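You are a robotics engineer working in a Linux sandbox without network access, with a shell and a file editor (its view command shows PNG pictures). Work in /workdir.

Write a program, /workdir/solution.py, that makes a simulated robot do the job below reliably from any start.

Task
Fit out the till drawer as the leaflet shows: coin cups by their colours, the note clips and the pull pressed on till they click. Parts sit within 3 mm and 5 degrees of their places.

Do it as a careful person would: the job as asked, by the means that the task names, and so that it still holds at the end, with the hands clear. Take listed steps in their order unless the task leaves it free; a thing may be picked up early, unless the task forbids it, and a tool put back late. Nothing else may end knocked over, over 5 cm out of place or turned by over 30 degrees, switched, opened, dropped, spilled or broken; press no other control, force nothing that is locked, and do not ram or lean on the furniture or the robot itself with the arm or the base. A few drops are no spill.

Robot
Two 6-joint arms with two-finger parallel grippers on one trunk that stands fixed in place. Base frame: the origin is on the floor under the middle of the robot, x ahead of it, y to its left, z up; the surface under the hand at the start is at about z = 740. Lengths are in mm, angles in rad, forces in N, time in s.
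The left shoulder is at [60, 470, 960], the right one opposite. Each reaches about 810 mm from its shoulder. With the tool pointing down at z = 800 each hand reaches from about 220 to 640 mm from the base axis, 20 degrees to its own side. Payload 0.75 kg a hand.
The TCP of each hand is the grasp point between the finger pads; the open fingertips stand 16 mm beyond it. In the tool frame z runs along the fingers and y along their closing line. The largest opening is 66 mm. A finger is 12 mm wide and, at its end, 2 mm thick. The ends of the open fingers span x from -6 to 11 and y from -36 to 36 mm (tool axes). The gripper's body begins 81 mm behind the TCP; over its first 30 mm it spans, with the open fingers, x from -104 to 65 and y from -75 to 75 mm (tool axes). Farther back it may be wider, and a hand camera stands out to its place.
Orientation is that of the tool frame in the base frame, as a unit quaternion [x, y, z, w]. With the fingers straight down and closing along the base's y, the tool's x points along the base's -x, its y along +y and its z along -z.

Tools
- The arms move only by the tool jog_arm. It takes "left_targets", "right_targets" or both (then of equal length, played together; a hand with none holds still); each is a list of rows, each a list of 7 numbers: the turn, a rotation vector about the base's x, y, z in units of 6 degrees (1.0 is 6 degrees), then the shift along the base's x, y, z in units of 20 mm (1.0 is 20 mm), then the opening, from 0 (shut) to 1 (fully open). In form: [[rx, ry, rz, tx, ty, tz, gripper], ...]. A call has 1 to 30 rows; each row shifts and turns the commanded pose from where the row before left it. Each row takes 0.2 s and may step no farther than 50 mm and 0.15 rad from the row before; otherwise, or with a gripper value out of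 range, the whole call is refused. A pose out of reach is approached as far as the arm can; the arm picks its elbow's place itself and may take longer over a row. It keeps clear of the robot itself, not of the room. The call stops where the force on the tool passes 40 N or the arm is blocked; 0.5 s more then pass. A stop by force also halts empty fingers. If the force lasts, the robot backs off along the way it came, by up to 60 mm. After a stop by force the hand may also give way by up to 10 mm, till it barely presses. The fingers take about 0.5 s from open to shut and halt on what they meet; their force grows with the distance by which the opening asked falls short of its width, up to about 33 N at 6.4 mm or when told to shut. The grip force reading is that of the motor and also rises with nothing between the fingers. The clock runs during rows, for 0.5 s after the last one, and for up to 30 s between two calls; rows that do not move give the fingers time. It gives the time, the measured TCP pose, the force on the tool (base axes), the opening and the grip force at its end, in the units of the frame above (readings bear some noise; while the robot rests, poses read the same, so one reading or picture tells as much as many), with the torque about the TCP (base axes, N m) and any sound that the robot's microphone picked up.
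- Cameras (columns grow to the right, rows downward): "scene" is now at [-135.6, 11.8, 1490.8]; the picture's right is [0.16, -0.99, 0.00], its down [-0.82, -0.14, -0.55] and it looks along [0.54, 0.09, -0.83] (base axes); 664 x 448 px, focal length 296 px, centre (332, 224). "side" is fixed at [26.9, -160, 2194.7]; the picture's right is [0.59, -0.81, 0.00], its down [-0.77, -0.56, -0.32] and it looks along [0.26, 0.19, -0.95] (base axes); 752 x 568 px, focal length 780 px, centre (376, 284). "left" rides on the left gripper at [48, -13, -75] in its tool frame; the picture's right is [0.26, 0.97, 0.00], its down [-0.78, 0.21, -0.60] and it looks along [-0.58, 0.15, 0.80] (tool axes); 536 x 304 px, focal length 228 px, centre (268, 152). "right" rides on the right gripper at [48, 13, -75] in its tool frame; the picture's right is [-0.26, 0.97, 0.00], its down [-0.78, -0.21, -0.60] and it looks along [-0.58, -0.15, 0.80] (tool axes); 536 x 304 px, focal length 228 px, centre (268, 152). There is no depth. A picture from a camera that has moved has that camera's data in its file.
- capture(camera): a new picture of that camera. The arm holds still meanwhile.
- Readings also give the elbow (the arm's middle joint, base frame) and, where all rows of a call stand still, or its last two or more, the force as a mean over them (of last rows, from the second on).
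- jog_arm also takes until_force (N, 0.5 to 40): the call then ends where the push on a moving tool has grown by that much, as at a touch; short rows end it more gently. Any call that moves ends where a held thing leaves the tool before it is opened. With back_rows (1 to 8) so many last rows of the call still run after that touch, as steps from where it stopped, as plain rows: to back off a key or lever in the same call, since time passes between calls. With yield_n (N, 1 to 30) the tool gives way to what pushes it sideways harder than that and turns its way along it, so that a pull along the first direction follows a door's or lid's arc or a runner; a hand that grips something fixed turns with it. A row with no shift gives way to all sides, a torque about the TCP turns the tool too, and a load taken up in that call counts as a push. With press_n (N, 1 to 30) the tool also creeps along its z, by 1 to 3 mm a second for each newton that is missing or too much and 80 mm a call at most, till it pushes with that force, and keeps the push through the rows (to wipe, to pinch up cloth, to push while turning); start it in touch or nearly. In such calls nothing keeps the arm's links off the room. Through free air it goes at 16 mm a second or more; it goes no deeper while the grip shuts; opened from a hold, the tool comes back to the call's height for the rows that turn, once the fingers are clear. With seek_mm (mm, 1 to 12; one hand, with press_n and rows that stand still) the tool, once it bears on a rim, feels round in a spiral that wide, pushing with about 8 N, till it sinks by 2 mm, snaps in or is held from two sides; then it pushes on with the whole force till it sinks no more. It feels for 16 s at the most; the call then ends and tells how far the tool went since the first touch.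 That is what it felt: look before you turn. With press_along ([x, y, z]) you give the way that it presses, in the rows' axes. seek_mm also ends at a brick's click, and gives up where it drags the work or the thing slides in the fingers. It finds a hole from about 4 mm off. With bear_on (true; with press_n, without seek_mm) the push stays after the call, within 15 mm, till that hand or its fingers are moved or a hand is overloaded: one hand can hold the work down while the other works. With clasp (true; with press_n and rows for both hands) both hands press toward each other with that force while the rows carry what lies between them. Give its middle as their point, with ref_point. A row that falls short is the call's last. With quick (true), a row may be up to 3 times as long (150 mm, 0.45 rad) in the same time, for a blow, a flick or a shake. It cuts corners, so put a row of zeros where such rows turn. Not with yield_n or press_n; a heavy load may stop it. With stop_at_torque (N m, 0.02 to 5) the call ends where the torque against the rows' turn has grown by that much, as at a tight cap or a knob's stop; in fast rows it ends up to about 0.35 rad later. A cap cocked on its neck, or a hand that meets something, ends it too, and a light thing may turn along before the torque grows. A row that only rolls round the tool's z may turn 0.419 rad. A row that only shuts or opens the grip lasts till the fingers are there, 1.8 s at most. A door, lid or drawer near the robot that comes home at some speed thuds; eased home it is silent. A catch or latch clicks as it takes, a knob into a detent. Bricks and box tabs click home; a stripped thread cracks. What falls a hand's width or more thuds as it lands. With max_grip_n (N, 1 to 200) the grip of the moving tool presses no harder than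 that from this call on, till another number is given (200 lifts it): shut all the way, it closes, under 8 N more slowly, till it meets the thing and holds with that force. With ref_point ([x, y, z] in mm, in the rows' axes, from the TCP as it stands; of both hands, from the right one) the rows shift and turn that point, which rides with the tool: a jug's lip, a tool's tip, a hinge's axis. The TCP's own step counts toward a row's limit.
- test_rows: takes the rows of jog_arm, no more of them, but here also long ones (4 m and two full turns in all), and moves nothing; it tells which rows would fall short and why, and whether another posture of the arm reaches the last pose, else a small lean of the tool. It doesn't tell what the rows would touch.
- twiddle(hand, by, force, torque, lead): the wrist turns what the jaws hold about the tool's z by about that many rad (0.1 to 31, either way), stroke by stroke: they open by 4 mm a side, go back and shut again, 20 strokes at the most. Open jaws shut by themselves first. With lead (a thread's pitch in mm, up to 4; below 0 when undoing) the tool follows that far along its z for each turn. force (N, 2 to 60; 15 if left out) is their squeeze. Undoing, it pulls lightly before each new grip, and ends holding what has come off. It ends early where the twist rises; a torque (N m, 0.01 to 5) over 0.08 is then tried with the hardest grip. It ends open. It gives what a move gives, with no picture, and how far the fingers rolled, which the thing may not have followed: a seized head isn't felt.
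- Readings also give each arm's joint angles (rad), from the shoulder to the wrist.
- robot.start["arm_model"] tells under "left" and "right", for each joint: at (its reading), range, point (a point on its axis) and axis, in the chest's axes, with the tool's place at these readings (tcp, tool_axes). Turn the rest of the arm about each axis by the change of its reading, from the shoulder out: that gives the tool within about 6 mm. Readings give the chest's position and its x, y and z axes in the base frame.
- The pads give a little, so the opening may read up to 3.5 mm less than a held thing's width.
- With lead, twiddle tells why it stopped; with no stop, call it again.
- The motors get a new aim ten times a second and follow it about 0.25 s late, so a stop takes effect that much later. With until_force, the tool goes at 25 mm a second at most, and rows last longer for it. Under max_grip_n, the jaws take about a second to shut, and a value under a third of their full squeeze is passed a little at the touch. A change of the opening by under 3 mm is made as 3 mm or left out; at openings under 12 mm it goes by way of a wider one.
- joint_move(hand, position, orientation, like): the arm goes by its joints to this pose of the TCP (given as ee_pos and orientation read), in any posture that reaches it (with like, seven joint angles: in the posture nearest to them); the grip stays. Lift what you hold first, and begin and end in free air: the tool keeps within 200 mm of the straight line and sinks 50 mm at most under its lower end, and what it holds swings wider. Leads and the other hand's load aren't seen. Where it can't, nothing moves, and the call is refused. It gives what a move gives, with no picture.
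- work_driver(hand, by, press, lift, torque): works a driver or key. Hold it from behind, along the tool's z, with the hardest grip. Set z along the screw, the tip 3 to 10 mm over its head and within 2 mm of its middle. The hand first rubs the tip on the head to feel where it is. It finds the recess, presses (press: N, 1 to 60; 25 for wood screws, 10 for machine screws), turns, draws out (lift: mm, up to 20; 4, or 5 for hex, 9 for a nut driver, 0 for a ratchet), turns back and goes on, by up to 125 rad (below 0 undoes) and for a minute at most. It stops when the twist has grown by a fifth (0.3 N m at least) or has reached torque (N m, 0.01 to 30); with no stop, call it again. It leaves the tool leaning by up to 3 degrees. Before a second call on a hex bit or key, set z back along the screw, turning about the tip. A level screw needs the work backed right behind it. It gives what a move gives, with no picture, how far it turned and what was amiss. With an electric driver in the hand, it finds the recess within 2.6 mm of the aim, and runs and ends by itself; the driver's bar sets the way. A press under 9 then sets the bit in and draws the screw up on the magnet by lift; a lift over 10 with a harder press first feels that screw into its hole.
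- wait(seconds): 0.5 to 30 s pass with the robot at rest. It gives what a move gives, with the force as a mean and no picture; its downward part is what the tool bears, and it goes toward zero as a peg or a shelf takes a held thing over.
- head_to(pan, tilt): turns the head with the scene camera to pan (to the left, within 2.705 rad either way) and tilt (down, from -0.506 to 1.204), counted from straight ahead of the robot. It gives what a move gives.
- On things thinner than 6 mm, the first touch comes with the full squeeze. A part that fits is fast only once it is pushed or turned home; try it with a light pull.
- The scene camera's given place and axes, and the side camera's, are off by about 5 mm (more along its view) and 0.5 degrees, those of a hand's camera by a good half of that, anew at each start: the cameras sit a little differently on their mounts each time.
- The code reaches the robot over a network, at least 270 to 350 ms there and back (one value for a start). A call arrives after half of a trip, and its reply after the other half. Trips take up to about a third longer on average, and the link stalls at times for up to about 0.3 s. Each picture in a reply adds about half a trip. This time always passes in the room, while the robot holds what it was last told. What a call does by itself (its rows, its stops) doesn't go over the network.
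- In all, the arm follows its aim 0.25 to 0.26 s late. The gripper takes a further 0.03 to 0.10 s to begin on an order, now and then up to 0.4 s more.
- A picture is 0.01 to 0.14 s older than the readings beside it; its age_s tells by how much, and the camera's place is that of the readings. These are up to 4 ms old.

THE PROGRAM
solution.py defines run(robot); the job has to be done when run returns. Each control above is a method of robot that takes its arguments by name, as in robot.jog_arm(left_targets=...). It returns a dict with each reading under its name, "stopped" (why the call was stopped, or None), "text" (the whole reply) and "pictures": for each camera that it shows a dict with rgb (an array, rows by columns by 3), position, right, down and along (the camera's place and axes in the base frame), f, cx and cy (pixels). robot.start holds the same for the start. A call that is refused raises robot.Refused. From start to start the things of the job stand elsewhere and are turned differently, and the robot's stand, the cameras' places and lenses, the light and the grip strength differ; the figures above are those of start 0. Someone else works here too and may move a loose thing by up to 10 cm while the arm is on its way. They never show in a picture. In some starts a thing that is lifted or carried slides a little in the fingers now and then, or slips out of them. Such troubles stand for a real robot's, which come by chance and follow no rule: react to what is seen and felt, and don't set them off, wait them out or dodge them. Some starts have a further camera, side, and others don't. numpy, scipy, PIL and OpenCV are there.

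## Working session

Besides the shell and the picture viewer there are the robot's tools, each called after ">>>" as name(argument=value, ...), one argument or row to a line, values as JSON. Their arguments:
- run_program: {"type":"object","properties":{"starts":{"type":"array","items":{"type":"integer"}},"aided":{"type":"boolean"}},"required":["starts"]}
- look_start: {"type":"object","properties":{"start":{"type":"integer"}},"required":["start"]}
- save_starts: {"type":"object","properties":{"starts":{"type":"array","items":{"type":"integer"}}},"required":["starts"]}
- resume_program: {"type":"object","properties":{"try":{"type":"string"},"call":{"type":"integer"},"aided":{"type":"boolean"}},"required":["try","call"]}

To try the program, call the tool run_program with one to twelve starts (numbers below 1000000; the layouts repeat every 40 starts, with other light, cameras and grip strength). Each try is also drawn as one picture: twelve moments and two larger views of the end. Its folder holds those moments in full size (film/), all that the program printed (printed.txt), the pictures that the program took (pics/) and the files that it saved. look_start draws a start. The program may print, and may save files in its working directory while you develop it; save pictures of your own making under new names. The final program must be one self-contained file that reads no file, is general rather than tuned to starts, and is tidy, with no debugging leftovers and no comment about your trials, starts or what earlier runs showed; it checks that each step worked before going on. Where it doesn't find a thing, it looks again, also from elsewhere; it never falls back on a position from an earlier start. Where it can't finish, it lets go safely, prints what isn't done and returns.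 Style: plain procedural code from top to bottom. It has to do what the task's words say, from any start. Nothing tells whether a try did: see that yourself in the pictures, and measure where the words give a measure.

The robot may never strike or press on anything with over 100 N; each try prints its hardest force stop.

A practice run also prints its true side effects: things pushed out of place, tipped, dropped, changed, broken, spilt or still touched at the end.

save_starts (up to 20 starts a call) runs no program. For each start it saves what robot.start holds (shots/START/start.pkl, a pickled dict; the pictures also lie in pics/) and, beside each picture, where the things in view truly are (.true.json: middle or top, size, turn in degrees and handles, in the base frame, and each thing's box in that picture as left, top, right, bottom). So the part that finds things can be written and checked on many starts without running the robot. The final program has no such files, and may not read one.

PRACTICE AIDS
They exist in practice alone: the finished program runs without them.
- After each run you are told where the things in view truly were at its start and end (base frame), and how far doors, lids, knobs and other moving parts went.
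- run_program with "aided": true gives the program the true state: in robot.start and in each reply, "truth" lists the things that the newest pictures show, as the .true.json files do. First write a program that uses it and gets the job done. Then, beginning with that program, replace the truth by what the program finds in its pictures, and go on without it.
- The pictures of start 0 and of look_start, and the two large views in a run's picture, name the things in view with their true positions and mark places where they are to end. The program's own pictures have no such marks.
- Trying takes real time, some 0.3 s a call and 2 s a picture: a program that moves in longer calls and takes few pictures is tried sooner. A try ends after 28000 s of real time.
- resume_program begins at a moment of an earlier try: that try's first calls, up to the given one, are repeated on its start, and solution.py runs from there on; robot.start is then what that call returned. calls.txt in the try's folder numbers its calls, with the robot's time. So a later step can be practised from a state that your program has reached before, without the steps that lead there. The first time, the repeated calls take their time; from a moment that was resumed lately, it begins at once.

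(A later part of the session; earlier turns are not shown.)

>>> run_program(
  starts=[144,145,146,147,148,149,150,151,152,154,155,156],
  aided=true,
)

```text
start 144: the program ran to its end; ended at 2712 s after 1346 calls; force stops 0; side effects: none; picture: runs/050_start144/film.png
truly, at the start (base frame, mm): till drawer box middle [589.0, -18.0, 767.0], turned 93.0 degrees; long divider middle [537.0, -274.0, 757.0], turned 4.0 degrees; long divider middle [540.0, -312.0, 757.0], turned 4.0 degrees; short divider middle [543.0, -350.0, 757.0], turned 4.0 degrees; short divider middle [546.0, -388.0, 757.0], turned 4.0 degrees; short divider middle [549.0, -426.0, 757.0], turned 4.0 degrees; oak front middle [528.0, -232.0, 767.0], turned -176.0 degrees; coin cup middle [479.0, 322.0, 760.0], turned -64.0 degrees; coin cup middle [379.0, 400.0, 760.0], turned 62.0 degrees; coin cup middle [436.0, 158.0, 760.0], turned -85.0 degrees; coin cup middle [355.0, 191.0, 760.0], turned 67.0 degrees; coin cup middle [479.0, 425.0, 760.0], turned -89.0 degrees; coin cup middle [348.0, 315.0, 760.0], turned -92.0 degrees; coin cup middle [401.0, 82.0, 760.0], turned 90.0 degrees; coin cup middle [396.0, 256.0, 760.0], turned -81.0 degrees; brass pull middle [370.0, -135.0, 748.0], turned -81.0 degrees
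truly, at the end (base frame, mm): till drawer box middle [421.0, 185.0, 767.0], turned 95.0 degrees; long divider middle [446.0, 188.0, 761.0], turned 95.0 degrees; long divider middle [501.0, 193.0, 761.0], turned 95.0 degrees; short divider middle [409.0, 257.0, 761.0], turned -175.0 degrees; short divider middle [415.0, 185.0, 761.0], turned -175.0 degrees; short divider middle [421.0, 113.0, 761.0], turned -175.0 degrees; oak front middle [525.0, 195.0, 771.0], turned 95.0 degrees; coin cup middle [485.0, 66.0, 768.0], turned -86.0 degrees; coin cup middle [482.0, 99.0, 768.0], turned 95.0 degrees; coin cup middle [478.0, 139.0, 768.0], turned -85.0 degrees; coin cup middle [469.0, 242.0, 768.0], turned -85.0 degrees; coin cup middle [476.0, 171.0, 768.0], turned -85.0 degrees; coin cup middle [472.0, 210.0, 768.0], turned 95.0 degrees; coin cup middle [462.0, 314.0, 768.0], turned -85.0 degrees; coin cup middle [466.0, 282.0, 768.0], turned 95.0 degrees; brass pull middle [538.0, 196.0, 771.0], turned -85.0 degrees
SURVEY t=161 b 4 d 5 d 5 d 5 d 5 d? 5 f? 5 c 4 c 3 c 4 c 4 c 4 c 4 c 4 c 5 p 4 unknown: []
0:525 1:598 2:684 3:783 4:884 5:1022 6:1286 7:1382 8:1457 9:1601 10:1714 11:1802 12:1867 13:1957 14:2086 15:2301 16:2416 17:2552 18:2702

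start 145: the program ran to its end; ended at 2082 s after 978 calls; force stops 0; side effects: none; picture: runs/050_start145/film.png
truly, at the start (base frame, mm): till drawer box middle [491.0, -101.0, 767.0], turned -87.0 degrees; long divider middle [452.0, -325.0, 757.0], turned 4.0 degrees; long divider middle [455.0, -362.0, 757.0], turned 4.0 degrees; short divider middle [458.0, -400.0, 757.0], turned 4.0 degrees; short divider middle [461.0, -438.0, 757.0], turned 4.0 degrees; short divider middle [463.0, -476.0, 757.0], turned 4.0 degrees; oak front middle [449.0, -282.0, 767.0], turned -176.0 degrees; coin cup middle [359.0, 290.0, 760.0], turned -98.0 degrees; coin cup middle [306.0, 367.0, 760.0], turned -160.0 degrees; coin cup middle [477.0, 149.0, 760.0], turned -54.0 degrees; coin cup middle [390.0, 117.0, 760.0], turned -112.0 degrees; coin cup middle [376.0, 366.0, 760.0], turned -126.0 degrees; coin cup middle [281.0, 282.0, 760.0], turned 38.0 degrees; coin cup middle [301.0, 130.0, 760.0], turned -132.0 degrees; coin cup middle [292.0, 203.0, 760.0], turned -74.0 degrees; brass pull middle [320.0, -139.0, 748.0], turned -116.0 degrees
truly, at the end (base frame, mm): till drawer box middle [496.0, -40.0, 767.0], turned -64.0 degrees; long divider middle [473.0, -51.0, 761.0], turned -64.0 degrees; long divider middle [423.0, -76.0, 761.0], turned 116.0 degrees; short divider middle [469.0, 27.0, 761.0], turned 26.0 degrees; short divider middle [533.0, -102.0, 761.0], turned 26.0 degrees; short divider middle [501.0, -38.0, 761.0], turned 26.0 degrees; oak front middle [401.0, -86.0, 771.0], turned -64.0 degrees; coin cup middle [425.0, -17.0, 768.0], turned 116.0 degrees; coin cup middle [407.0, 19.0, 768.0], turned -64.0 degrees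; coin cup middle [393.0, 47.0, 768.0], turned -64.0 degrees; coin cup middle [471.0, -111.0, 768.0], turned 116.0 degrees; coin cup middle [439.0, -46.0, 768.0], turned -64.0 degrees; coin cup middle [457.0, -82.0, 768.0], turned 116.0 degrees; coin cup middle [503.0, -175.0, 768.0], turned 116.0 degrees; coin cup middle [489.0, -146.0, 768.0], turned -64.0 degrees; brass pull middle [389.0, -92.0, 771.0], turned -64.0 degrees
SURVEY t=163 b 5 d 4 d 4 d 5 d 5 d 6 f? 4 c 5 c 4 c 4 c 4 c 5 c 4 c 3 c 4 p 4 unknown: []
0:311 1:375 2:471 3:563 4:655 5:731 6:813 7:893 8:985 9:1086 10:1199 11:1317 12:1394 13:1574 14:1640 15:1790 16:1898 17:1996 18:2071

start 146: the program ran to its end; ended at 2035 s after 980 calls; force stops 0; side effects: none; picture: runs/050_start146/film.png
truly, at the start (base frame, mm): till drawer box middle [529.0, 10.0, 767.0], turned 5.0 degrees; long divider middle [460.0, -273.0, 757.0], turned 0.0 degrees; long divider middle [463.0, -311.0, 757.0], turned 0.0 degrees; short divider middle [460.0, -349.0, 757.0], turned 0.0 degrees; short divider middle [460.0, -387.0, 757.0], turned 0.0 degrees; short divider middle [460.0, -425.0, 757.0], turned 0.0 degrees; oak front middle [497.0, -177.0, 763.0], turned 177.0 degrees; coin cup middle [444.0, 350.0, 760.0], turned -152.0 degrees; coin cup middle [303.0, 454.0, 760.0], turned 117.0 degrees; coin cup middle [420.0, 206.0, 760.0], turned -105.0 degrees; coin cup middle [319.0, 260.0, 760.0], turned -95.0 degrees; coin cup middle [402.0, 421.0, 760.0], turned 62.0 degrees; coin cup middle [357.0, 321.0, 760.0], turned -100.0 degrees; coin cup middle [339.0, 203.0, 760.0], turned -77.0 degrees; coin cup middle [427.0, 274.0, 760.0], turned 97.0 degrees; brass pull middle [318.0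, -57.0, 748.0], turned -108.0 degrees
truly, at the end (base frame, mm): till drawer box middle [450.0, 6.0, 767.0], turned -5.0 degrees; long divider middle [447.0, -19.0, 761.0], turned -5.0 degrees; long divider middle [442.0, -74.0, 761.0], turned -5.0 degrees; short divider middle [379.0, 19.0, 761.0], turned 85.0 degrees; short divider middle [450.0, 12.0, 761.0], turned 85.0 degrees; short divider middle [522.0, 6.0, 761.0], turned 85.0 degrees; oak front middle [441.0, -99.0, 771.0], turned -5.0 degrees; coin cup middle [321.0, -35.0, 768.0], turned 175.0 degrees; coin cup middle [354.0, -38.0, 768.0], turned -5.0 degrees; coin cup middle [393.0, -41.0, 768.0], turned 175.0 degrees; coin cup middle [464.0, -48.0, 768.0], turned 175.0 degrees; coin cup middle [425.0, -44.0, 768.0], turned 175.0 degrees; coin cup middle [497.0, -51.0, 768.0], turned -5.0 degrees; coin cup middle [569.0, -58.0, 768.0], turned 175.0 degrees; coin cup middle [537.0, -55.0, 768.0], turned -5.0 degrees; brass pull middle [439.0, -112.0, 771.0], turned -5.0 degrees
SURVEY t=136 b 2 d 1 d 2 d? 2 d 2 d 2 f 2 c 1 c? 1 c 1 c 0 c 0 c 1 c 0 c 1 p 1 unknown: []
0:264 1:329 2:420 3:508 4:593 5:679 6:764 7:836 8:918 9:1068 10:1155 11:1233 12:1440 13:1555 14:1618 15:1708 16:1822 17:1935 18:2023

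start 147: the program ran to its end; ended at 2142 s after 1040 calls; force stops 0; side effects: none; picture: runs/050_start147/film.png
truly, at the start (base frame, mm): till drawer box middle [565.0, 78.0, 767.0], turned -84.0 degrees; long divider middle [557.0, -180.0, 757.0], turned 6.0 degrees; long divider middle [561.0, -218.0, 757.0], turned 6.0 degrees; short divider middle [565.0, -255.0, 757.0], turned 6.0 degrees; short divider middle [569.0, -293.0, 757.0], turned 6.0 degrees; short divider middle [573.0, -331.0, 757.0], turned 6.0 degrees; oak front middle [553.0, -137.0, 767.0], turned -174.0 degrees; coin cup middle [461.0, 421.0, 760.0], turned -119.0 degrees; coin cup middle [360.0, 485.0, 760.0], turned 19.0 degrees; coin cup middle [440.0, 267.0, 760.0], turned 175.0 degrees; coin cup middle [367.0, 330.0, 760.0], turned -142.0 degrees; coin cup middle [462.0, 505.0, 760.0], turned -131.0 degrees; coin cup middle [358.0, 394.0, 760.0], turned -94.0 degrees; coin cup middle [361.0, 222.0, 760.0], turned 13.0 degrees; coin cup middle [472.0, 351.0, 760.0], turned 18.0 degrees; brass pull middle [365.0, 105.0, 748.0], turned -93.0 degrees
truly, at the end (base frame, mm): till drawer box middle [460.0, 52.0, 767.0], turned -84.0 degrees; long divider middle [379.0, 44.0, 761.0], turned 96.0 degrees; long divider middle [436.0, 49.0, 761.0], turned 96.0 degrees; short divider middle [459.0, 124.0, 761.0], turned 6.0 degrees; short divider middle [473.0, -19.0, 761.0], turned 6.0 degrees; short divider middle [466.0, 52.0, 761.0], turned 6.0 degrees; oak front middle [356.0, 41.0, 771.0], turned -84.0 degrees; coin cup middle [403.0, 99.0, 768.0], turned 96.0 degrees; coin cup middle [396.0, 171.0, 768.0], turned -84.0 degrees; coin cup middle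 [399.0, 138.0, 768.0], turned 95.0 degrees; coin cup middle [409.0, 24.0, 768.0], turned -84.0 degrees; coin cup middle [406.0, 67.0, 768.0], turned 95.0 degrees; coin cup middle [414.0, 270.0, 760.0], turned -11.0 degrees; coin cup middle [493.0, 572.0, 760.0], turned 53.0 degrees; coin cup middle [472.0, 351.0, 760.0], turned 18.0 degrees; brass pull middle [388.0, 556.0, 748.0], turned 129.0 degrees
SURVEY t=149 b 1 d 1 d 1 d? 4 d? 1 d? 2 f 0 c 3 c 3 c 1 c 3 c 4 c 3 c 2 c 3 p 2 unknown: []
0:367 1:435 2:630 3:758 4:864 5:945 6:1030 7:1104 8:1187 9:1265 10!!:2068

start 148: the program ran to its end; ended at 2044 s after 990 calls; force stops 0; side effects: none; picture: runs/050_start148/film.png
truly, at the start (base frame, mm): till drawer box middle [490.0, -132.0, 767.0], turned -97.0 degrees; long divider middle [428.0, -358.0, 757.0], turned -2.0 degrees; long divider middle [427.0, -396.0, 757.0], turned -2.0 degrees; short divider middle [425.0, -434.0, 757.0], turned -2.0 degrees; short divider middle [424.0, -472.0, 757.0], turned -2.0 degrees; short divider middle [422.0, -510.0, 757.0], turned -2.0 degrees; oak front middle [430.0, -315.0, 767.0], turned 178.0 degrees; coin cup middle [406.0, 259.0, 760.0], turned -99.0 degrees; coin cup middle [374.0, 345.0, 760.0], turned 68.0 degrees; coin cup middle [413.0, 124.0, 760.0], turned -130.0 degrees; coin cup middle [348.0, 190.0, 760.0], turned -85.0 degrees; coin cup middle [419.0, 432.0, 760.0], turned 12.0 degrees; coin cup middle [296.0, 253.0, 760.0], turned -86.0 degrees; coin cup middle [309.0, 103.0, 760.0], turned -99.0 degrees; coin cup middle [504.0, 173.0, 760.0], turned 81.0 degrees; brass pull middle [303.0, 12.0, 748.0], turned -74.0 degrees
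truly, at the end (base frame, mm): till drawer box middle [428.0, -96.0, 767.0], turned -80.0 degrees; long divider middle [348.0, -110.0, 761.0], turned 100.0 degrees; long divider middle [403.0, -101.0, 761.0], turned 100.0 degrees; short divider middle [433.0, -95.0, 761.0], turned 10.0 degrees; short divider middle [445.0, -166.0, 761.0], turned 10.0 degrees; short divider middle [421.0, -24.0, 761.0], turned 10.0 degrees; oak front middle [324.0, -114.0, 771.0], turned -80.0 degrees; coin cup middle [353.0, 18.0, 768.0], turned -80.0 degrees; coin cup middle [366.0, -53.0, 768.0], turned 100.0 degrees; coin cup middle [359.0, -14.0, 768.0], turned -80.0 degrees; coin cup middle [378.0, -124.0, 768.0], turned 100.0 degrees; coin cup middle [371.0, -85.0, 768.0], turned 100.0 degrees; coin cup middle [384.0, -157.0, 768.0], turned 100.0 degrees; coin cup middle [396.0, -228.0, 768.0], turned 100.0 degrees; coin cup middle [390.0, -196.0, 768.0], turned -80.0 degrees; brass pull middle [311.0, -117.0, 771.0], turned -80.0 degrees
SURVEY t=140 b 3 d 5 d 5 d? 5 d? 5 d? 6 f? 3 c 4 c 4 c 3 c 3 c 4 c 3 c 3 c 3 p 3 unknown: []
0:279 1:378 2:466 3:563 4:662 5:737 6:812 7:888 8:962 9:1055 10:1147 11:1344 12:1431 13:1545 14:1613 15:1681 16:1773 17:1950 18:2033

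start 149: the program ran to its end; ended at 2133 s after 1050 calls; force stops 0; side effects: none; picture: runs/050_start149/film.png
truly, at the start (base frame, mm): till drawer box middle [450.0, -124.0, 767.0], turned 7.0 degrees; long divider middle [374.0, -366.0, 757.0], turned -2.0 degrees; long divider middle [373.0, -404.0, 757.0], turned -2.0 degrees; short divider middle [371.0, -442.0, 757.0], turned -2.0 degrees; short divider middle [370.0, -480.0, 757.0], turned -2.0 degrees; short divider middle [368.0, -517.0, 757.0], turned -2.0 degrees; oak front middle [376.0, -323.0, 767.0], turned 178.0 degrees; coin cup middle [383.0, 282.0, 760.0], turned -135.0 degrees; coin cup middle [263.0, 362.0, 760.0], turned 91.0 degrees; coin cup middle [392.0, 69.0, 760.0], turned 10.0 degrees; coin cup middle [258.0, 182.0, 760.0], turned 44.0 degrees; coin cup middle [376.0, 362.0, 760.0], turned 30.0 degrees; coin cup middle [298.0, 293.0, 760.0], turned -111.0 degrees; coin cup middle [308.0, 102.0, 760.0], turned -111.0 degrees; coin cup middle [356.0, 177.0, 760.0], turned -119.0 degrees; brass pull middle [235.0, -131.0, 748.0], turned -73.0 degrees
truly, at the end (base frame, mm): till drawer box middle [458.0, -118.0, 767.0], turned 6.0 degrees; long divider middle [467.0, -199.0, 761.0], turned 6.0 degrees; long divider middle [461.0, -143.0, 761.0], turned 6.0 degrees; short divider middle [529.0, -105.0, 761.0], turned 96.0 degrees; short divider middle [457.0, -113.0, 761.0], turned 96.0 degrees; short divider middle [386.0, -121.0, 761.0], turned 96.0 degrees; oak front middle [471.0, -223.0, 771.0], turned 6.0 degrees; coin cup middle [411.0, -177.0, 768.0], turned -174.0 degrees; coin cup middle [372.0, -182.0, 768.0], turned -174.0 degrees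; coin cup middle [340.0, -185.0, 768.0], turned -174.0 degrees; coin cup middle [515.0, -165.0, 768.0], turned 6.0 degrees; coin cup middle [443.0, -173.0, 768.0], turned 6.0 degrees; coin cup middle [483.0, -169.0, 768.0], turned -174.0 degrees; coin cup middle [588.0, -157.0, 768.0], turned -174.0 degrees; coin cup middle [554.0, -161.0, 768.0], turned -174.0 degrees; brass pull middle [472.0, -236.0, 771.0], turned 6.0 degrees
SURVEY t=141 b 5 d 3 d 3 d? 3 d? 3 d? 4 f 3 c 7 c 8 c 6 c 6 c 8 c 7 c 6 c 8 p 4 unknown: []
0:200 1:263 2:462 3:554 4:654 5:744 6:841 7:944 8:1072 9:1173 10:1370 11:1478 12:1584 13:1667 14:1731 15:1817 16:1913 17:2009 18:2124

start 150: the program ran to its end; ended at 2039 s after 1051 calls; force stops 0; side effects: none; picture: runs/050_start150/film.png
truly, at the start (base frame, mm): till drawer box middle [418.0, -21.0, 767.0], turned -101.0 degrees; long divider middle [369.0, -268.0, 757.0], turned -5.0 degrees; long divider middle [365.0, -306.0, 757.0], turned -5.0 degrees; short divider middle [362.0, -344.0, 757.0], turned -5.0 degrees; short divider middle [359.0, -382.0, 757.0], turned -5.0 degrees; short divider middle [355.0, -420.0, 757.0], turned -5.0 degrees; oak front middle [373.0, -225.0, 767.0], turned 175.0 degrees; coin cup middle [463.0, 389.0, 760.0], turned 17.0 degrees; coin cup middle [304.0, 437.0, 760.0], turned 41.0 degrees; coin cup middle [399.0, 194.0, 760.0], turned -3.0 degrees; coin cup middle [387.0, 323.0, 760.0], turned -94.0 degrees; coin cup middle [379.0, 437.0, 760.0], turned 165.0 degrees; coin cup middle [290.0, 352.0, 760.0], turned -104.0 degrees; coin cup middle [305.0, 195.0, 760.0], turned -113.0 degrees; coin cup middle [284.0, 280.0, 760.0], turned -123.0 degrees; brass pull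 middle [255.0, 57.0, 748.0], turned -92.0 degrees
truly, at the end (base frame, mm): till drawer box middle [431.0, -30.0, 767.0], turned -102.0 degrees; long divider middle [351.0, -13.0, 761.0], turned 78.0 degrees; long divider middle [406.0, -24.0, 761.0], turned 78.0 degrees; short divider middle [452.0, 40.0, 761.0], turned -12.0 degrees; short divider middle [436.0, -31.0, 761.0], turned -12.0 degrees; short divider middle [421.0, -101.0, 761.0], turned -12.0 degrees; oak front middle [328.0, -8.0, 771.0], turned -102.0 degrees; coin cup middle [405.0, 103.0, 768.0], turned -102.0 degrees; coin cup middle [390.0, 33.0, 768.0], turned -102.0 degrees; coin cup middle [398.0, 72.0, 768.0], turned -102.0 degrees; coin cup middle [368.0, -69.0, 768.0], turned 78.0 degrees; coin cup middle [383.0, 2.0, 768.0], turned 78.0 degrees; coin cup middle [375.0, -37.0, 768.0], turned 78.0 degrees; coin cup middle [359.0, -108.0, 768.0], turned -102.0 degrees; coin cup middle [352.0, -140.0, 768.0], turned -102.0 degrees; brass pull middle [315.0, -5.0, 771.0], turned -102.0 degrees
SURVEY t=140 b 3 d 3 d 3 d? 3 d? 3 d? 3 f 4 c 3 c 2 c 2 c 2 c 3 c 2 c 2 c 2 p 2 unknown: []
0:350 1:421 2:544 3:644 4:762 5:897 6:966 7:1040 8:1116 9:1186 10:1274 11:1370 12:1461 13:1531 14:1616 15:1690 16:1787 17:1949 18:2029

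start 151: the program ran to its end; ended at 2192 s after 1047 calls; force stops 0; side effects: none; picture: runs/050_start151/film.png
truly, at the start (base frame, mm): till drawer box middle [520.0, -126.0, 767.0], turned 4.0 degrees; long divider middle [464.0, -354.0, 757.0], turned 4.0 degrees; long divider middle [467.0, -392.0, 757.0], turned 4.0 degrees; short divider middle [469.0, -430.0, 757.0], turned 4.0 degrees; short divider middle [472.0, -468.0, 757.0], turned 4.0 degrees; short divider middle [474.0, -506.0, 757.0], turned 4.0 degrees; oak front middle [462.0, -311.0, 767.0], turned -176.0 degrees; coin cup middle [378.0, 241.0, 760.0], turned -80.0 degrees; coin cup middle [290.0, 323.0, 760.0], turned -74.0 degrees; coin cup middle [419.0, 61.0, 760.0], turned 119.0 degrees; coin cup middle [285.0, 170.0, 760.0], turned -101.0 degrees; coin cup middle [268.0, 417.0, 760.0], turned -68.0 degrees; coin cup middle [292.0, 245.0, 760.0], turned -124.0 degrees; coin cup middle [302.0, 57.0, 760.0], turned -168.0 degrees; coin cup middle [424.0, 147.0, 760.0], turned -148.0 degrees; brass pull middle [356.0, 38.0, 748.0], turned -85.0 degrees
truly, at the end (base frame, mm): till drawer box middle [437.0, -142.0, 767.0], turned 1.0 degrees; long divider middle [438.0, -223.0, 761.0], turned 1.0 degrees; long divider middle [437.0, -167.0, 761.0], turned 1.0 degrees; short divider middle [508.0, -135.0, 761.0], turned 91.0 degrees; short divider middle [436.0, -136.0, 761.0], turned 91.0 degrees; short divider middle [364.0, -138.0, 761.0], turned 91.0 degrees; oak front middle [439.0, -247.0, 771.0], turned 1.0 degrees; coin cup middle [384.0, -196.0, 768.0], turned 1.0 degrees; coin cup middle [345.0, -197.0, 768.0], turned 1.0 degrees; coin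 cup middle [313.0, -198.0, 768.0], turned 1.0 degrees; coin cup middle [417.0, -195.0, 768.0], turned 1.0 degrees; coin cup middle [489.0, -194.0, 768.0], turned -179.0 degrees; coin cup middle [456.0, -195.0, 768.0], turned 1.0 degrees; coin cup middle [562.0, -192.0, 768.0], turned -179.0 degrees; coin cup middle [529.0, -193.0, 768.0], turned 1.0 degrees; brass pull middle [439.0, -260.0, 771.0], turned 1.0 degrees
SURVEY t=144 b 4 d 6 d 7 d? 8 d? 8 d? 9 f 5 c 5 c 6 c 4 c 3 c 7 c 5 c 2 c 4 p 2 unknown: []
0:250 1:314 2:411 3:558 4:708 5:778 6:889 7:1004 8:1122 9:1264 10:1438 11:1605 12:1688 13:1799 14:1878 15:1949 16:2018 17:2105 18:2180

start 152: the program ran to its end; ended at 2556 s after 1216 calls; force stops 0; side effects: none; picture: runs/050_start152/film.png
truly, at the start (base frame, mm): till drawer box middle [510.0, -25.0, 767.0], turned 90.0 degrees; long divider middle [502.0, -288.0, 757.0], turned 1.0 degrees; long divider middle [503.0, -326.0, 757.0], turned 1.0 degrees; short divider middle [503.0, -364.0, 757.0], turned 1.0 degrees; short divider middle [504.0, -402.0, 757.0], turned 1.0 degrees; short divider middle [504.0, -440.0, 757.0], turned 1.0 degrees; oak front middle [501.0, -245.0, 767.0], turned -179.0 degrees; coin cup middle [435.0, 317.0, 760.0], turned -7.0 degrees; coin cup middle [367.0, 402.0, 760.0], turned 85.0 degrees; coin cup middle [510.0, 192.0, 760.0], turned -125.0 degrees; coin cup middle [371.0, 237.0, 760.0], turned -85.0 degrees; coin cup middle [509.0, 408.0, 760.0], turned -112.0 degrees; coin cup middle [364.0, 306.0, 760.0], turned 92.0 degrees; coin cup middle [352.0, 181.0, 760.0], turned -79.0 degrees; coin cup middle [443.0, 252.0, 760.0], turned -98.0 degrees; brass pull middle [349.0, 35.0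, 748.0], turned -83.0 degrees
truly, at the end (base frame, mm): till drawer box middle [440.0, 148.0, 767.0], turned 92.0 degrees; long divider middle [465.0, 149.0, 761.0], turned 92.0 degrees; long divider middle [521.0, 151.0, 761.0], turned 92.0 degrees; short divider middle [435.0, 148.0, 761.0], turned -178.0 degrees; short divider middle [432.0, 220.0, 761.0], turned -178.0 degrees; short divider middle [437.0, 76.0, 761.0], turned -178.0 degrees; oak front middle [545.0, 151.0, 771.0], turned 92.0 degrees; coin cup middle [498.0, 26.0, 768.0], turned -88.0 degrees; coin cup middle [497.0, 58.0, 768.0], turned -88.0 degrees; coin cup middle [495.0, 97.0, 768.0], turned 92.0 degrees; coin cup middle [493.0, 170.0, 768.0], turned 92.0 degrees; coin cup middle [492.0, 202.0, 768.0], turned -88.0 degrees; coin cup middle [494.0, 129.0, 768.0], turned -88.0 degrees; coin cup middle [489.0, 275.0, 768.0], turned -88.0 degrees; coin cup middle [490.0, 241.0, 768.0], turned 92.0 degrees; brass pull middle [558.0, 152.0, 771.0], turned 92.0 degrees
SURVEY t=134 b 5 d 3 d 3 d? 2 d? 4 d? 2 f 3 c 5 c 6 c 5 c 5 c 7 c 6 c 5 c 6 p 5 unknown: []
0:318 1:417 2:530 3:642 4:744 5:842 6:1018 7:1188 8:1422 9:1540 10:1626 11:1738 12:1914 13:2032 14:2117 15:2210 16:2288 17:2373 18:2507

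start 154: the program ran to its end; ended at 2340 s after 1109 calls; force stops 0; side effects: none; picture: runs/050_start154/film.png
truly, at the start (base frame, mm): till drawer box middle [443.0, -34.0, 767.0], turned -99.0 degrees; long divider middle [355.0, -265.0, 757.0], turned -7.0 degrees; long divider middle [351.0, -303.0, 757.0], turned -7.0 degrees; short divider middle [347.0, -341.0, 757.0], turned -7.0 degrees; short divider middle [342.0, -378.0, 757.0], turned -7.0 degrees; short divider middle [338.0, -416.0, 757.0], turned -7.0 degrees; oak front middle [360.0, -222.0, 767.0], turned 173.0 degrees; coin cup middle [404.0, 336.0, 760.0], turned 108.0 degrees; coin cup middle [332.0, 354.0, 760.0], turned 20.0 degrees; coin cup middle [384.0, 221.0, 760.0], turned -105.0 degrees; coin cup middle [278.0, 254.0, 760.0], turned -101.0 degrees; coin cup middle [415.0, 423.0, 760.0], turned 54.0 degrees; coin cup middle [266.0, 352.0, 760.0], turned 149.0 degrees; coin cup middle [229.0, 165.0, 760.0], turned 173.0 degrees; coin cup middle [357.0, 276.0, 760.0], turned -98.0 degrees; brass pull middle [277.0, 100.0, 748.0], turned -89.0 degrees
truly, at the end (base frame, mm): till drawer box middle [435.0, -17.0, 767.0], turned -117.0 degrees; long divider middle [363.0, 20.0, 761.0], turned 63.0 degrees; long divider middle [413.0, -5.0, 761.0], turned 63.0 degrees; short divider middle [440.0, -19.0, 761.0], turned -27.0 degrees; short divider middle [473.0, 45.0, 761.0], turned -27.0 degrees; short divider middle [407.0, -84.0, 761.0], turned -27.0 degrees; oak front middle [342.0, 31.0, 771.0], turned -117.0 degrees; coin cup middle [430.0, 89.0, 768.0], turned 63.0 degrees; coin cup middle [445.0, 118.0, 768.0], turned -117.0 degrees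; coin cup middle [412.0, 54.0, 768.0], turned -118.0 degrees; coin cup middle [379.0, -9.0, 768.0], turned 63.0 degrees; coin cup middle [364.0, -38.0, 768.0], turned 63.0 degrees; coin cup middle [397.0, 26.0, 768.0], turned 63.0 degrees; coin cup middle [331.0, -103.0, 768.0], turned -117.0 degrees; coin cup middle [346.0, -74.0, 768.0], turned 63.0 degrees; brass pull middle [330.0, 37.0, 771.0], turned -117.0 degrees
SURVEY t=131 b 2 d 2 d 2 d? 2 d? 2 d? 2 f 2 c 4 c 5 c 4 c 3 c 6 c 4 c 3 c 4 p 3 unknown: []
0:232 1:331 2:489 3:602 4:786 5:868 6:950 7:1020 8:1095 9:1169 10:1267 11:1383 12:1488 13:1584 14:1646 15:1773 16:1888 17:1990 18:2329

start 155: the program ran to its end; ended at 2509 s after 1227 calls; force stops 0; side effects: none; picture: runs/050_start155/film.png
truly, at the start (base frame, mm): till drawer box middle [500.0, -4.0, 767.0], turned 103.0 degrees; long divider middle [400.0, -247.0, 757.0], turned 0.0 degrees; long divider middle [400.0, -285.0, 757.0], turned 0.0 degrees; short divider middle [400.0, -323.0, 757.0], turned 0.0 degrees; short divider middle [400.0, -361.0, 757.0], turned 0.0 degrees; short divider middle [400.0, -399.0, 757.0], turned 0.0 degrees; oak front middle [400.0, -204.0, 767.0], turned -180.0 degrees; coin cup middle [293.0, 225.0, 760.0], turned -79.0 degrees; coin cup middle [254.0, 412.0, 760.0], turned -106.0 degrees; coin cup middle [309.0, 144.0, 760.0], turned 95.0 degrees; coin cup middle [282.0, 294.0, 760.0], turned -69.0 degrees; coin cup middle [388.0, 447.0, 760.0], turned -112.0 degrees; coin cup middle [369.0, 383.0, 760.0], turned -97.0 degrees; coin cup middle [274.0, 52.0, 760.0], turned 52.0 degrees; coin cup middle [376.0, 276.0, 760.0], turned -89.0 degrees; brass pull middle [270.0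, -34.0, 748.0], turned -87.0 degrees
truly, at the end (base frame, mm): till drawer box middle [390.0, 27.0, 767.0], turned 107.0 degrees; long divider middle [467.0, 50.0, 761.0], turned 107.0 degrees; long divider middle [414.0, 34.0, 761.0], turned -73.0 degrees; short divider middle [364.0, 94.0, 761.0], turned -163.0 degrees; short divider middle [384.0, 25.0, 761.0], turned -163.0 degrees; short divider middle [405.0, -44.0, 761.0], turned -163.0 degrees; oak front middle [490.0, 57.0, 771.0], turned 107.0 degrees; coin cup middle [467.0, -46.0, 768.0], turned 107.0 degrees; coin cup middle [456.0, -8.0, 768.0], turned -73.0 degrees; coin cup middle [477.0, -78.0, 768.0], turned -73.0 degrees; coin cup middle [446.0, 23.0, 768.0], turned 106.0 degrees; coin cup middle [435.0, 61.0, 768.0], turned -73.0 degrees; coin cup middle [426.0, 92.0, 768.0], turned -73.0 degrees; coin cup middle [405.0, 161.0, 768.0], turned 107.0 degrees; coin cup middle [415.0, 130.0, 768.0], turned -73.0 degrees; brass pull middle [503.0, 61.0, 771.0], turned 107.0 degrees
SURVEY t=355 b 1 d 1 d 1 d 1 d 1 d 1 f 1 c 2 c 2 c 1 c 2 c 1 c 1 c 1 c 1 p 2 unknown: []
0:575 1:640 2:732 3:833 4:925 5:1148 6:1283 7:1403 8:1479 9:1576 10:1767 11:1837 12:1909 13:1986 14:2051 15:2126 16:2190 17:2390 18:2496

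start 156: the program ran to its end; ended at 2020 s after 1015 calls; force stops 0; side effects: none; picture: runs/050_start156/film.png
truly, at the start (base frame, mm): till drawer box middle [477.0, -20.0, 767.0], turned -79.0 degrees; long divider middle [476.0, -251.0, 757.0], turned 5.0 degrees; long divider middle [479.0, -289.0, 757.0], turned 5.0 degrees; short divider middle [482.0, -326.0, 757.0], turned 5.0 degrees; short divider middle [485.0, -364.0, 757.0], turned 5.0 degrees; short divider middle [488.0, -402.0, 757.0], turned 5.0 degrees; oak front middle [472.0, -208.0, 767.0], turned -175.0 degrees; coin cup middle [438.0, 358.0, 760.0], turned 85.0 degrees; coin cup middle [269.0, 471.0, 760.0], turned 92.0 degrees; coin cup middle [369.0, 207.0, 760.0], turned -70.0 degrees; coin cup middle [283.0, 297.0, 760.0], turned -79.0 degrees; coin cup middle [381.0, 433.0, 760.0], turned -161.0 degrees; coin cup middle [287.0, 366.0, 760.0], turned 120.0 degrees; coin cup middle [296.0, 179.0, 760.0], turned -33.0 degrees; coin cup middle [381.0, 288.0, 760.0], turned 15.0 degrees; brass pull middle [304.0, 0.0, 748.0], turned -87.0 degrees
truly, at the end (base frame, mm): till drawer box middle [450.0, -12.0, 767.0], turned -74.0 degrees; long divider middle [372.0, -34.0, 761.0], turned 106.0 degrees; long divider middle [426.0, -19.0, 761.0], turned 106.0 degrees; short divider middle [436.0, 59.0, 761.0], turned 16.0 degrees; short divider middle [476.0, -80.0, 761.0], turned 16.0 degrees; short divider middle [456.0, -10.0, 761.0], turned 16.0 degrees; oak front middle [349.0, -41.0, 771.0], turned -74.0 degrees; coin cup middle [374.0, 62.0, 768.0], turned 106.0 degrees; coin cup middle [385.0, 24.0, 768.0], turned 106.0 degrees; coin cup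 middle [365.0, 93.0, 768.0], turned -74.0 degrees; coin cup middle [413.0, -76.0, 768.0], turned 106.0 degrees; coin cup middle [393.0, -7.0, 768.0], turned 106.0 degrees; coin cup middle [404.0, -45.0, 768.0], turned -74.0 degrees; coin cup middle [424.0, -114.0, 768.0], turned 106.0 degrees; coin cup middle [434.0, -146.0, 768.0], turned -74.0 degrees; brass pull middle [336.0, -44.0, 771.0], turned 106.0 degrees
SURVEY t=127 b 5 d 6 d 7 d? 6 d 6 d 6 f 6 c 6 c 6 c 5 c 5 c 5 c 5 c 5 c 5 p 4 unknown: []
0:257 1:325 2:410 3:503 4:594 5:690 6:763 7:835 8:903 9:971 10:1082 11:1204 12:1374 13:1458 14:1572 15:1687 16:1791 17:1904 18:2010
```

```bash
cd /workdir/dev && python3 st.py 050_start147 | cut -c1-260; python3 st.py 050 | grep '!\|STUCK\|NUDGE' | cut -c1-300
```

```text
147 -3 c c c c c c
147 -2 @65 L49 [89]!the grey cup is not where! c L49 L10 SLID2
147 0 @144 R6 a1 35/36 R(1/1)
147 1 @173 R6 a4 34/37 R(1/1)
147 2 @209 R6 L6 R6 L6 a5 22/25 2/5 -1/-0 R(-3/-0)
147 3 @301 R6 L6 a3 26/27 4/5 -1/0 R(0/0)
147 4 @360 R6 a4 24/26 3/5 -1/0 R(0/0)
147 5 @411 R12 a1 35/37 -0/3 R(-1/1)
147 6 @451 L49 a4 32/32 18/18 3/3 R(-0/0)
147 7 @493 L49 a3 30/30 17/18 2/3 R(0/1)
147 8 @529 L49 a3 32/33 18/18 4/5 R(0/1)
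147 9 @568 L49 a4 31/31 17/18 2/2 R(-1/1)
147 10 @605 L49 a4 29/30 15/15 2/2 R(-9/-8) [654]!no way to take a yellow! NUDGE [-98. -21. 0.] 0.0 u u u u u u c [707]!the yellow cup is not where! u u u u u u L49 [816]!the box is not where it! a4 40/40 47/47 a4 40/40 47/47 a4 [879]!the yellow cup does not g
147 -1 @1007 c SLID2
144 0 @152 R6 a3 32/39 R(20/41) R6 STUCK c L6 a3 35/43 54/60 a3 33/35 R(0/1)
144 6 @527 L49 R49=49.5 a3 30/30 24/24 23/24 24/24 47/48 a4 [600]!the red cup does not go! R49 a6 29/29 17/17 4/4 R(0/2)
144 9 @734 L49 a1 27/28 20/21 19/20 40/41 55/56 [774]!the yellow cup does not go! R(1/2) a4 33/33 19/20 3/3 R(0/1)
145 13 @657 L49 R49 a2 31/32 22/23 9/12 50/53 [704]!the grey cup does not go! R(0/1) a2 29/30 17/18 2/2 R(-1/2)
146 9 @458 L49 [486]!the yellow cup is not where! c R49 a2 29/29 19/19 4/4 R(-1/1)
147 -2 @65 L49 [89]!the grey cup is not where! c L49 L10 SLID2
147 10 @605 L49 a4 29/30 15/15 2/2 R(-9/-8) [654]!no way to take a yellow! NUDGE [-98. -21. 0.] 0.0 u u u u u u c [707]!the yellow cup is not where! u u u u u u L49 [816]!the box is not where it! a4 40/40 47/47 a4 40/40 47/47 a4 [879]!the yellow cup does not go! L49 a1 39/40 49/49 a5 41/44 47/48 a3 
148 17 @868 [868]!no way to take a note! NUDGE [26. 82. 0.] 34.62 c L16.4 R16.4 a3 5/5 5/5 -0/0 -0/0 *snap R(-1/-0)
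149 8 @454 L49 [478]!the fingers met something on the! R49 a2 31/31 16/17 1/1 R(-1/2)
149 10 @565 [575]!the yellow cup is not where! c L49 R49 [619]!the fingers met something on the! R49 a7 30/31 19/19 4/4 R(-1/1)
150 5 @415 R12 [425]!a part slipped out of the! c R12 [442]!a part slipped out of the! c R12 a2 33/38 -1/1 R(1/1)
150 17 @921 L16.2 [931]!a part slipped out of the! c L16.4 L2.7 R16.4 a5 1/1 -0/-0 *snap R(-0/1)
151 10 @591 L49 [614]!the fingers met something on the! R49 a2 31/31 17/18 2/5 R(-1/2) R(0/3) R(-1/2)
152 3 @255 [264]!the fingers met something on the! R6 a1 23/25 3/5 -1/-1 R(-0/-0)
154 15 @785 [795]!the fingers met something on the! L16.4 R16.4 a2 2/2 0/1 *snap R(0/0)
154 16 @844 [854]!the fingers met something on the! L16.4 R16.4 a1 2/2 1/2 *snap R(0/0)
154 18 @943 [954]!the pull is not where it! u u u u u [1060]!no pull is to be found! c L10 a2 -1/-1 P12 *snap -0/0 R(-0/0)
155 6 @559 L49 [578]!the red cup is not where! c R49 a2 28/28 15/16 2/3 R(-0/1)
155 15 @993 [1001]!the fingers met something on the! L16.4 a1 2/3 2/2 *snap R(1/2)
155 17 @1059 [1067]!the fingers met something on the! L20 a3 10/10 20/20 a3 10/10 21/21 a2 9/9 22/23 a4 2/2 *snap -0/0 R(0/1)
155 18 @1170 L10 a3 -2/-2 P12 P16 P20 P24 *snap [1213]!stopped in row 6 (left hand):! 0/0 R(1/1)
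```

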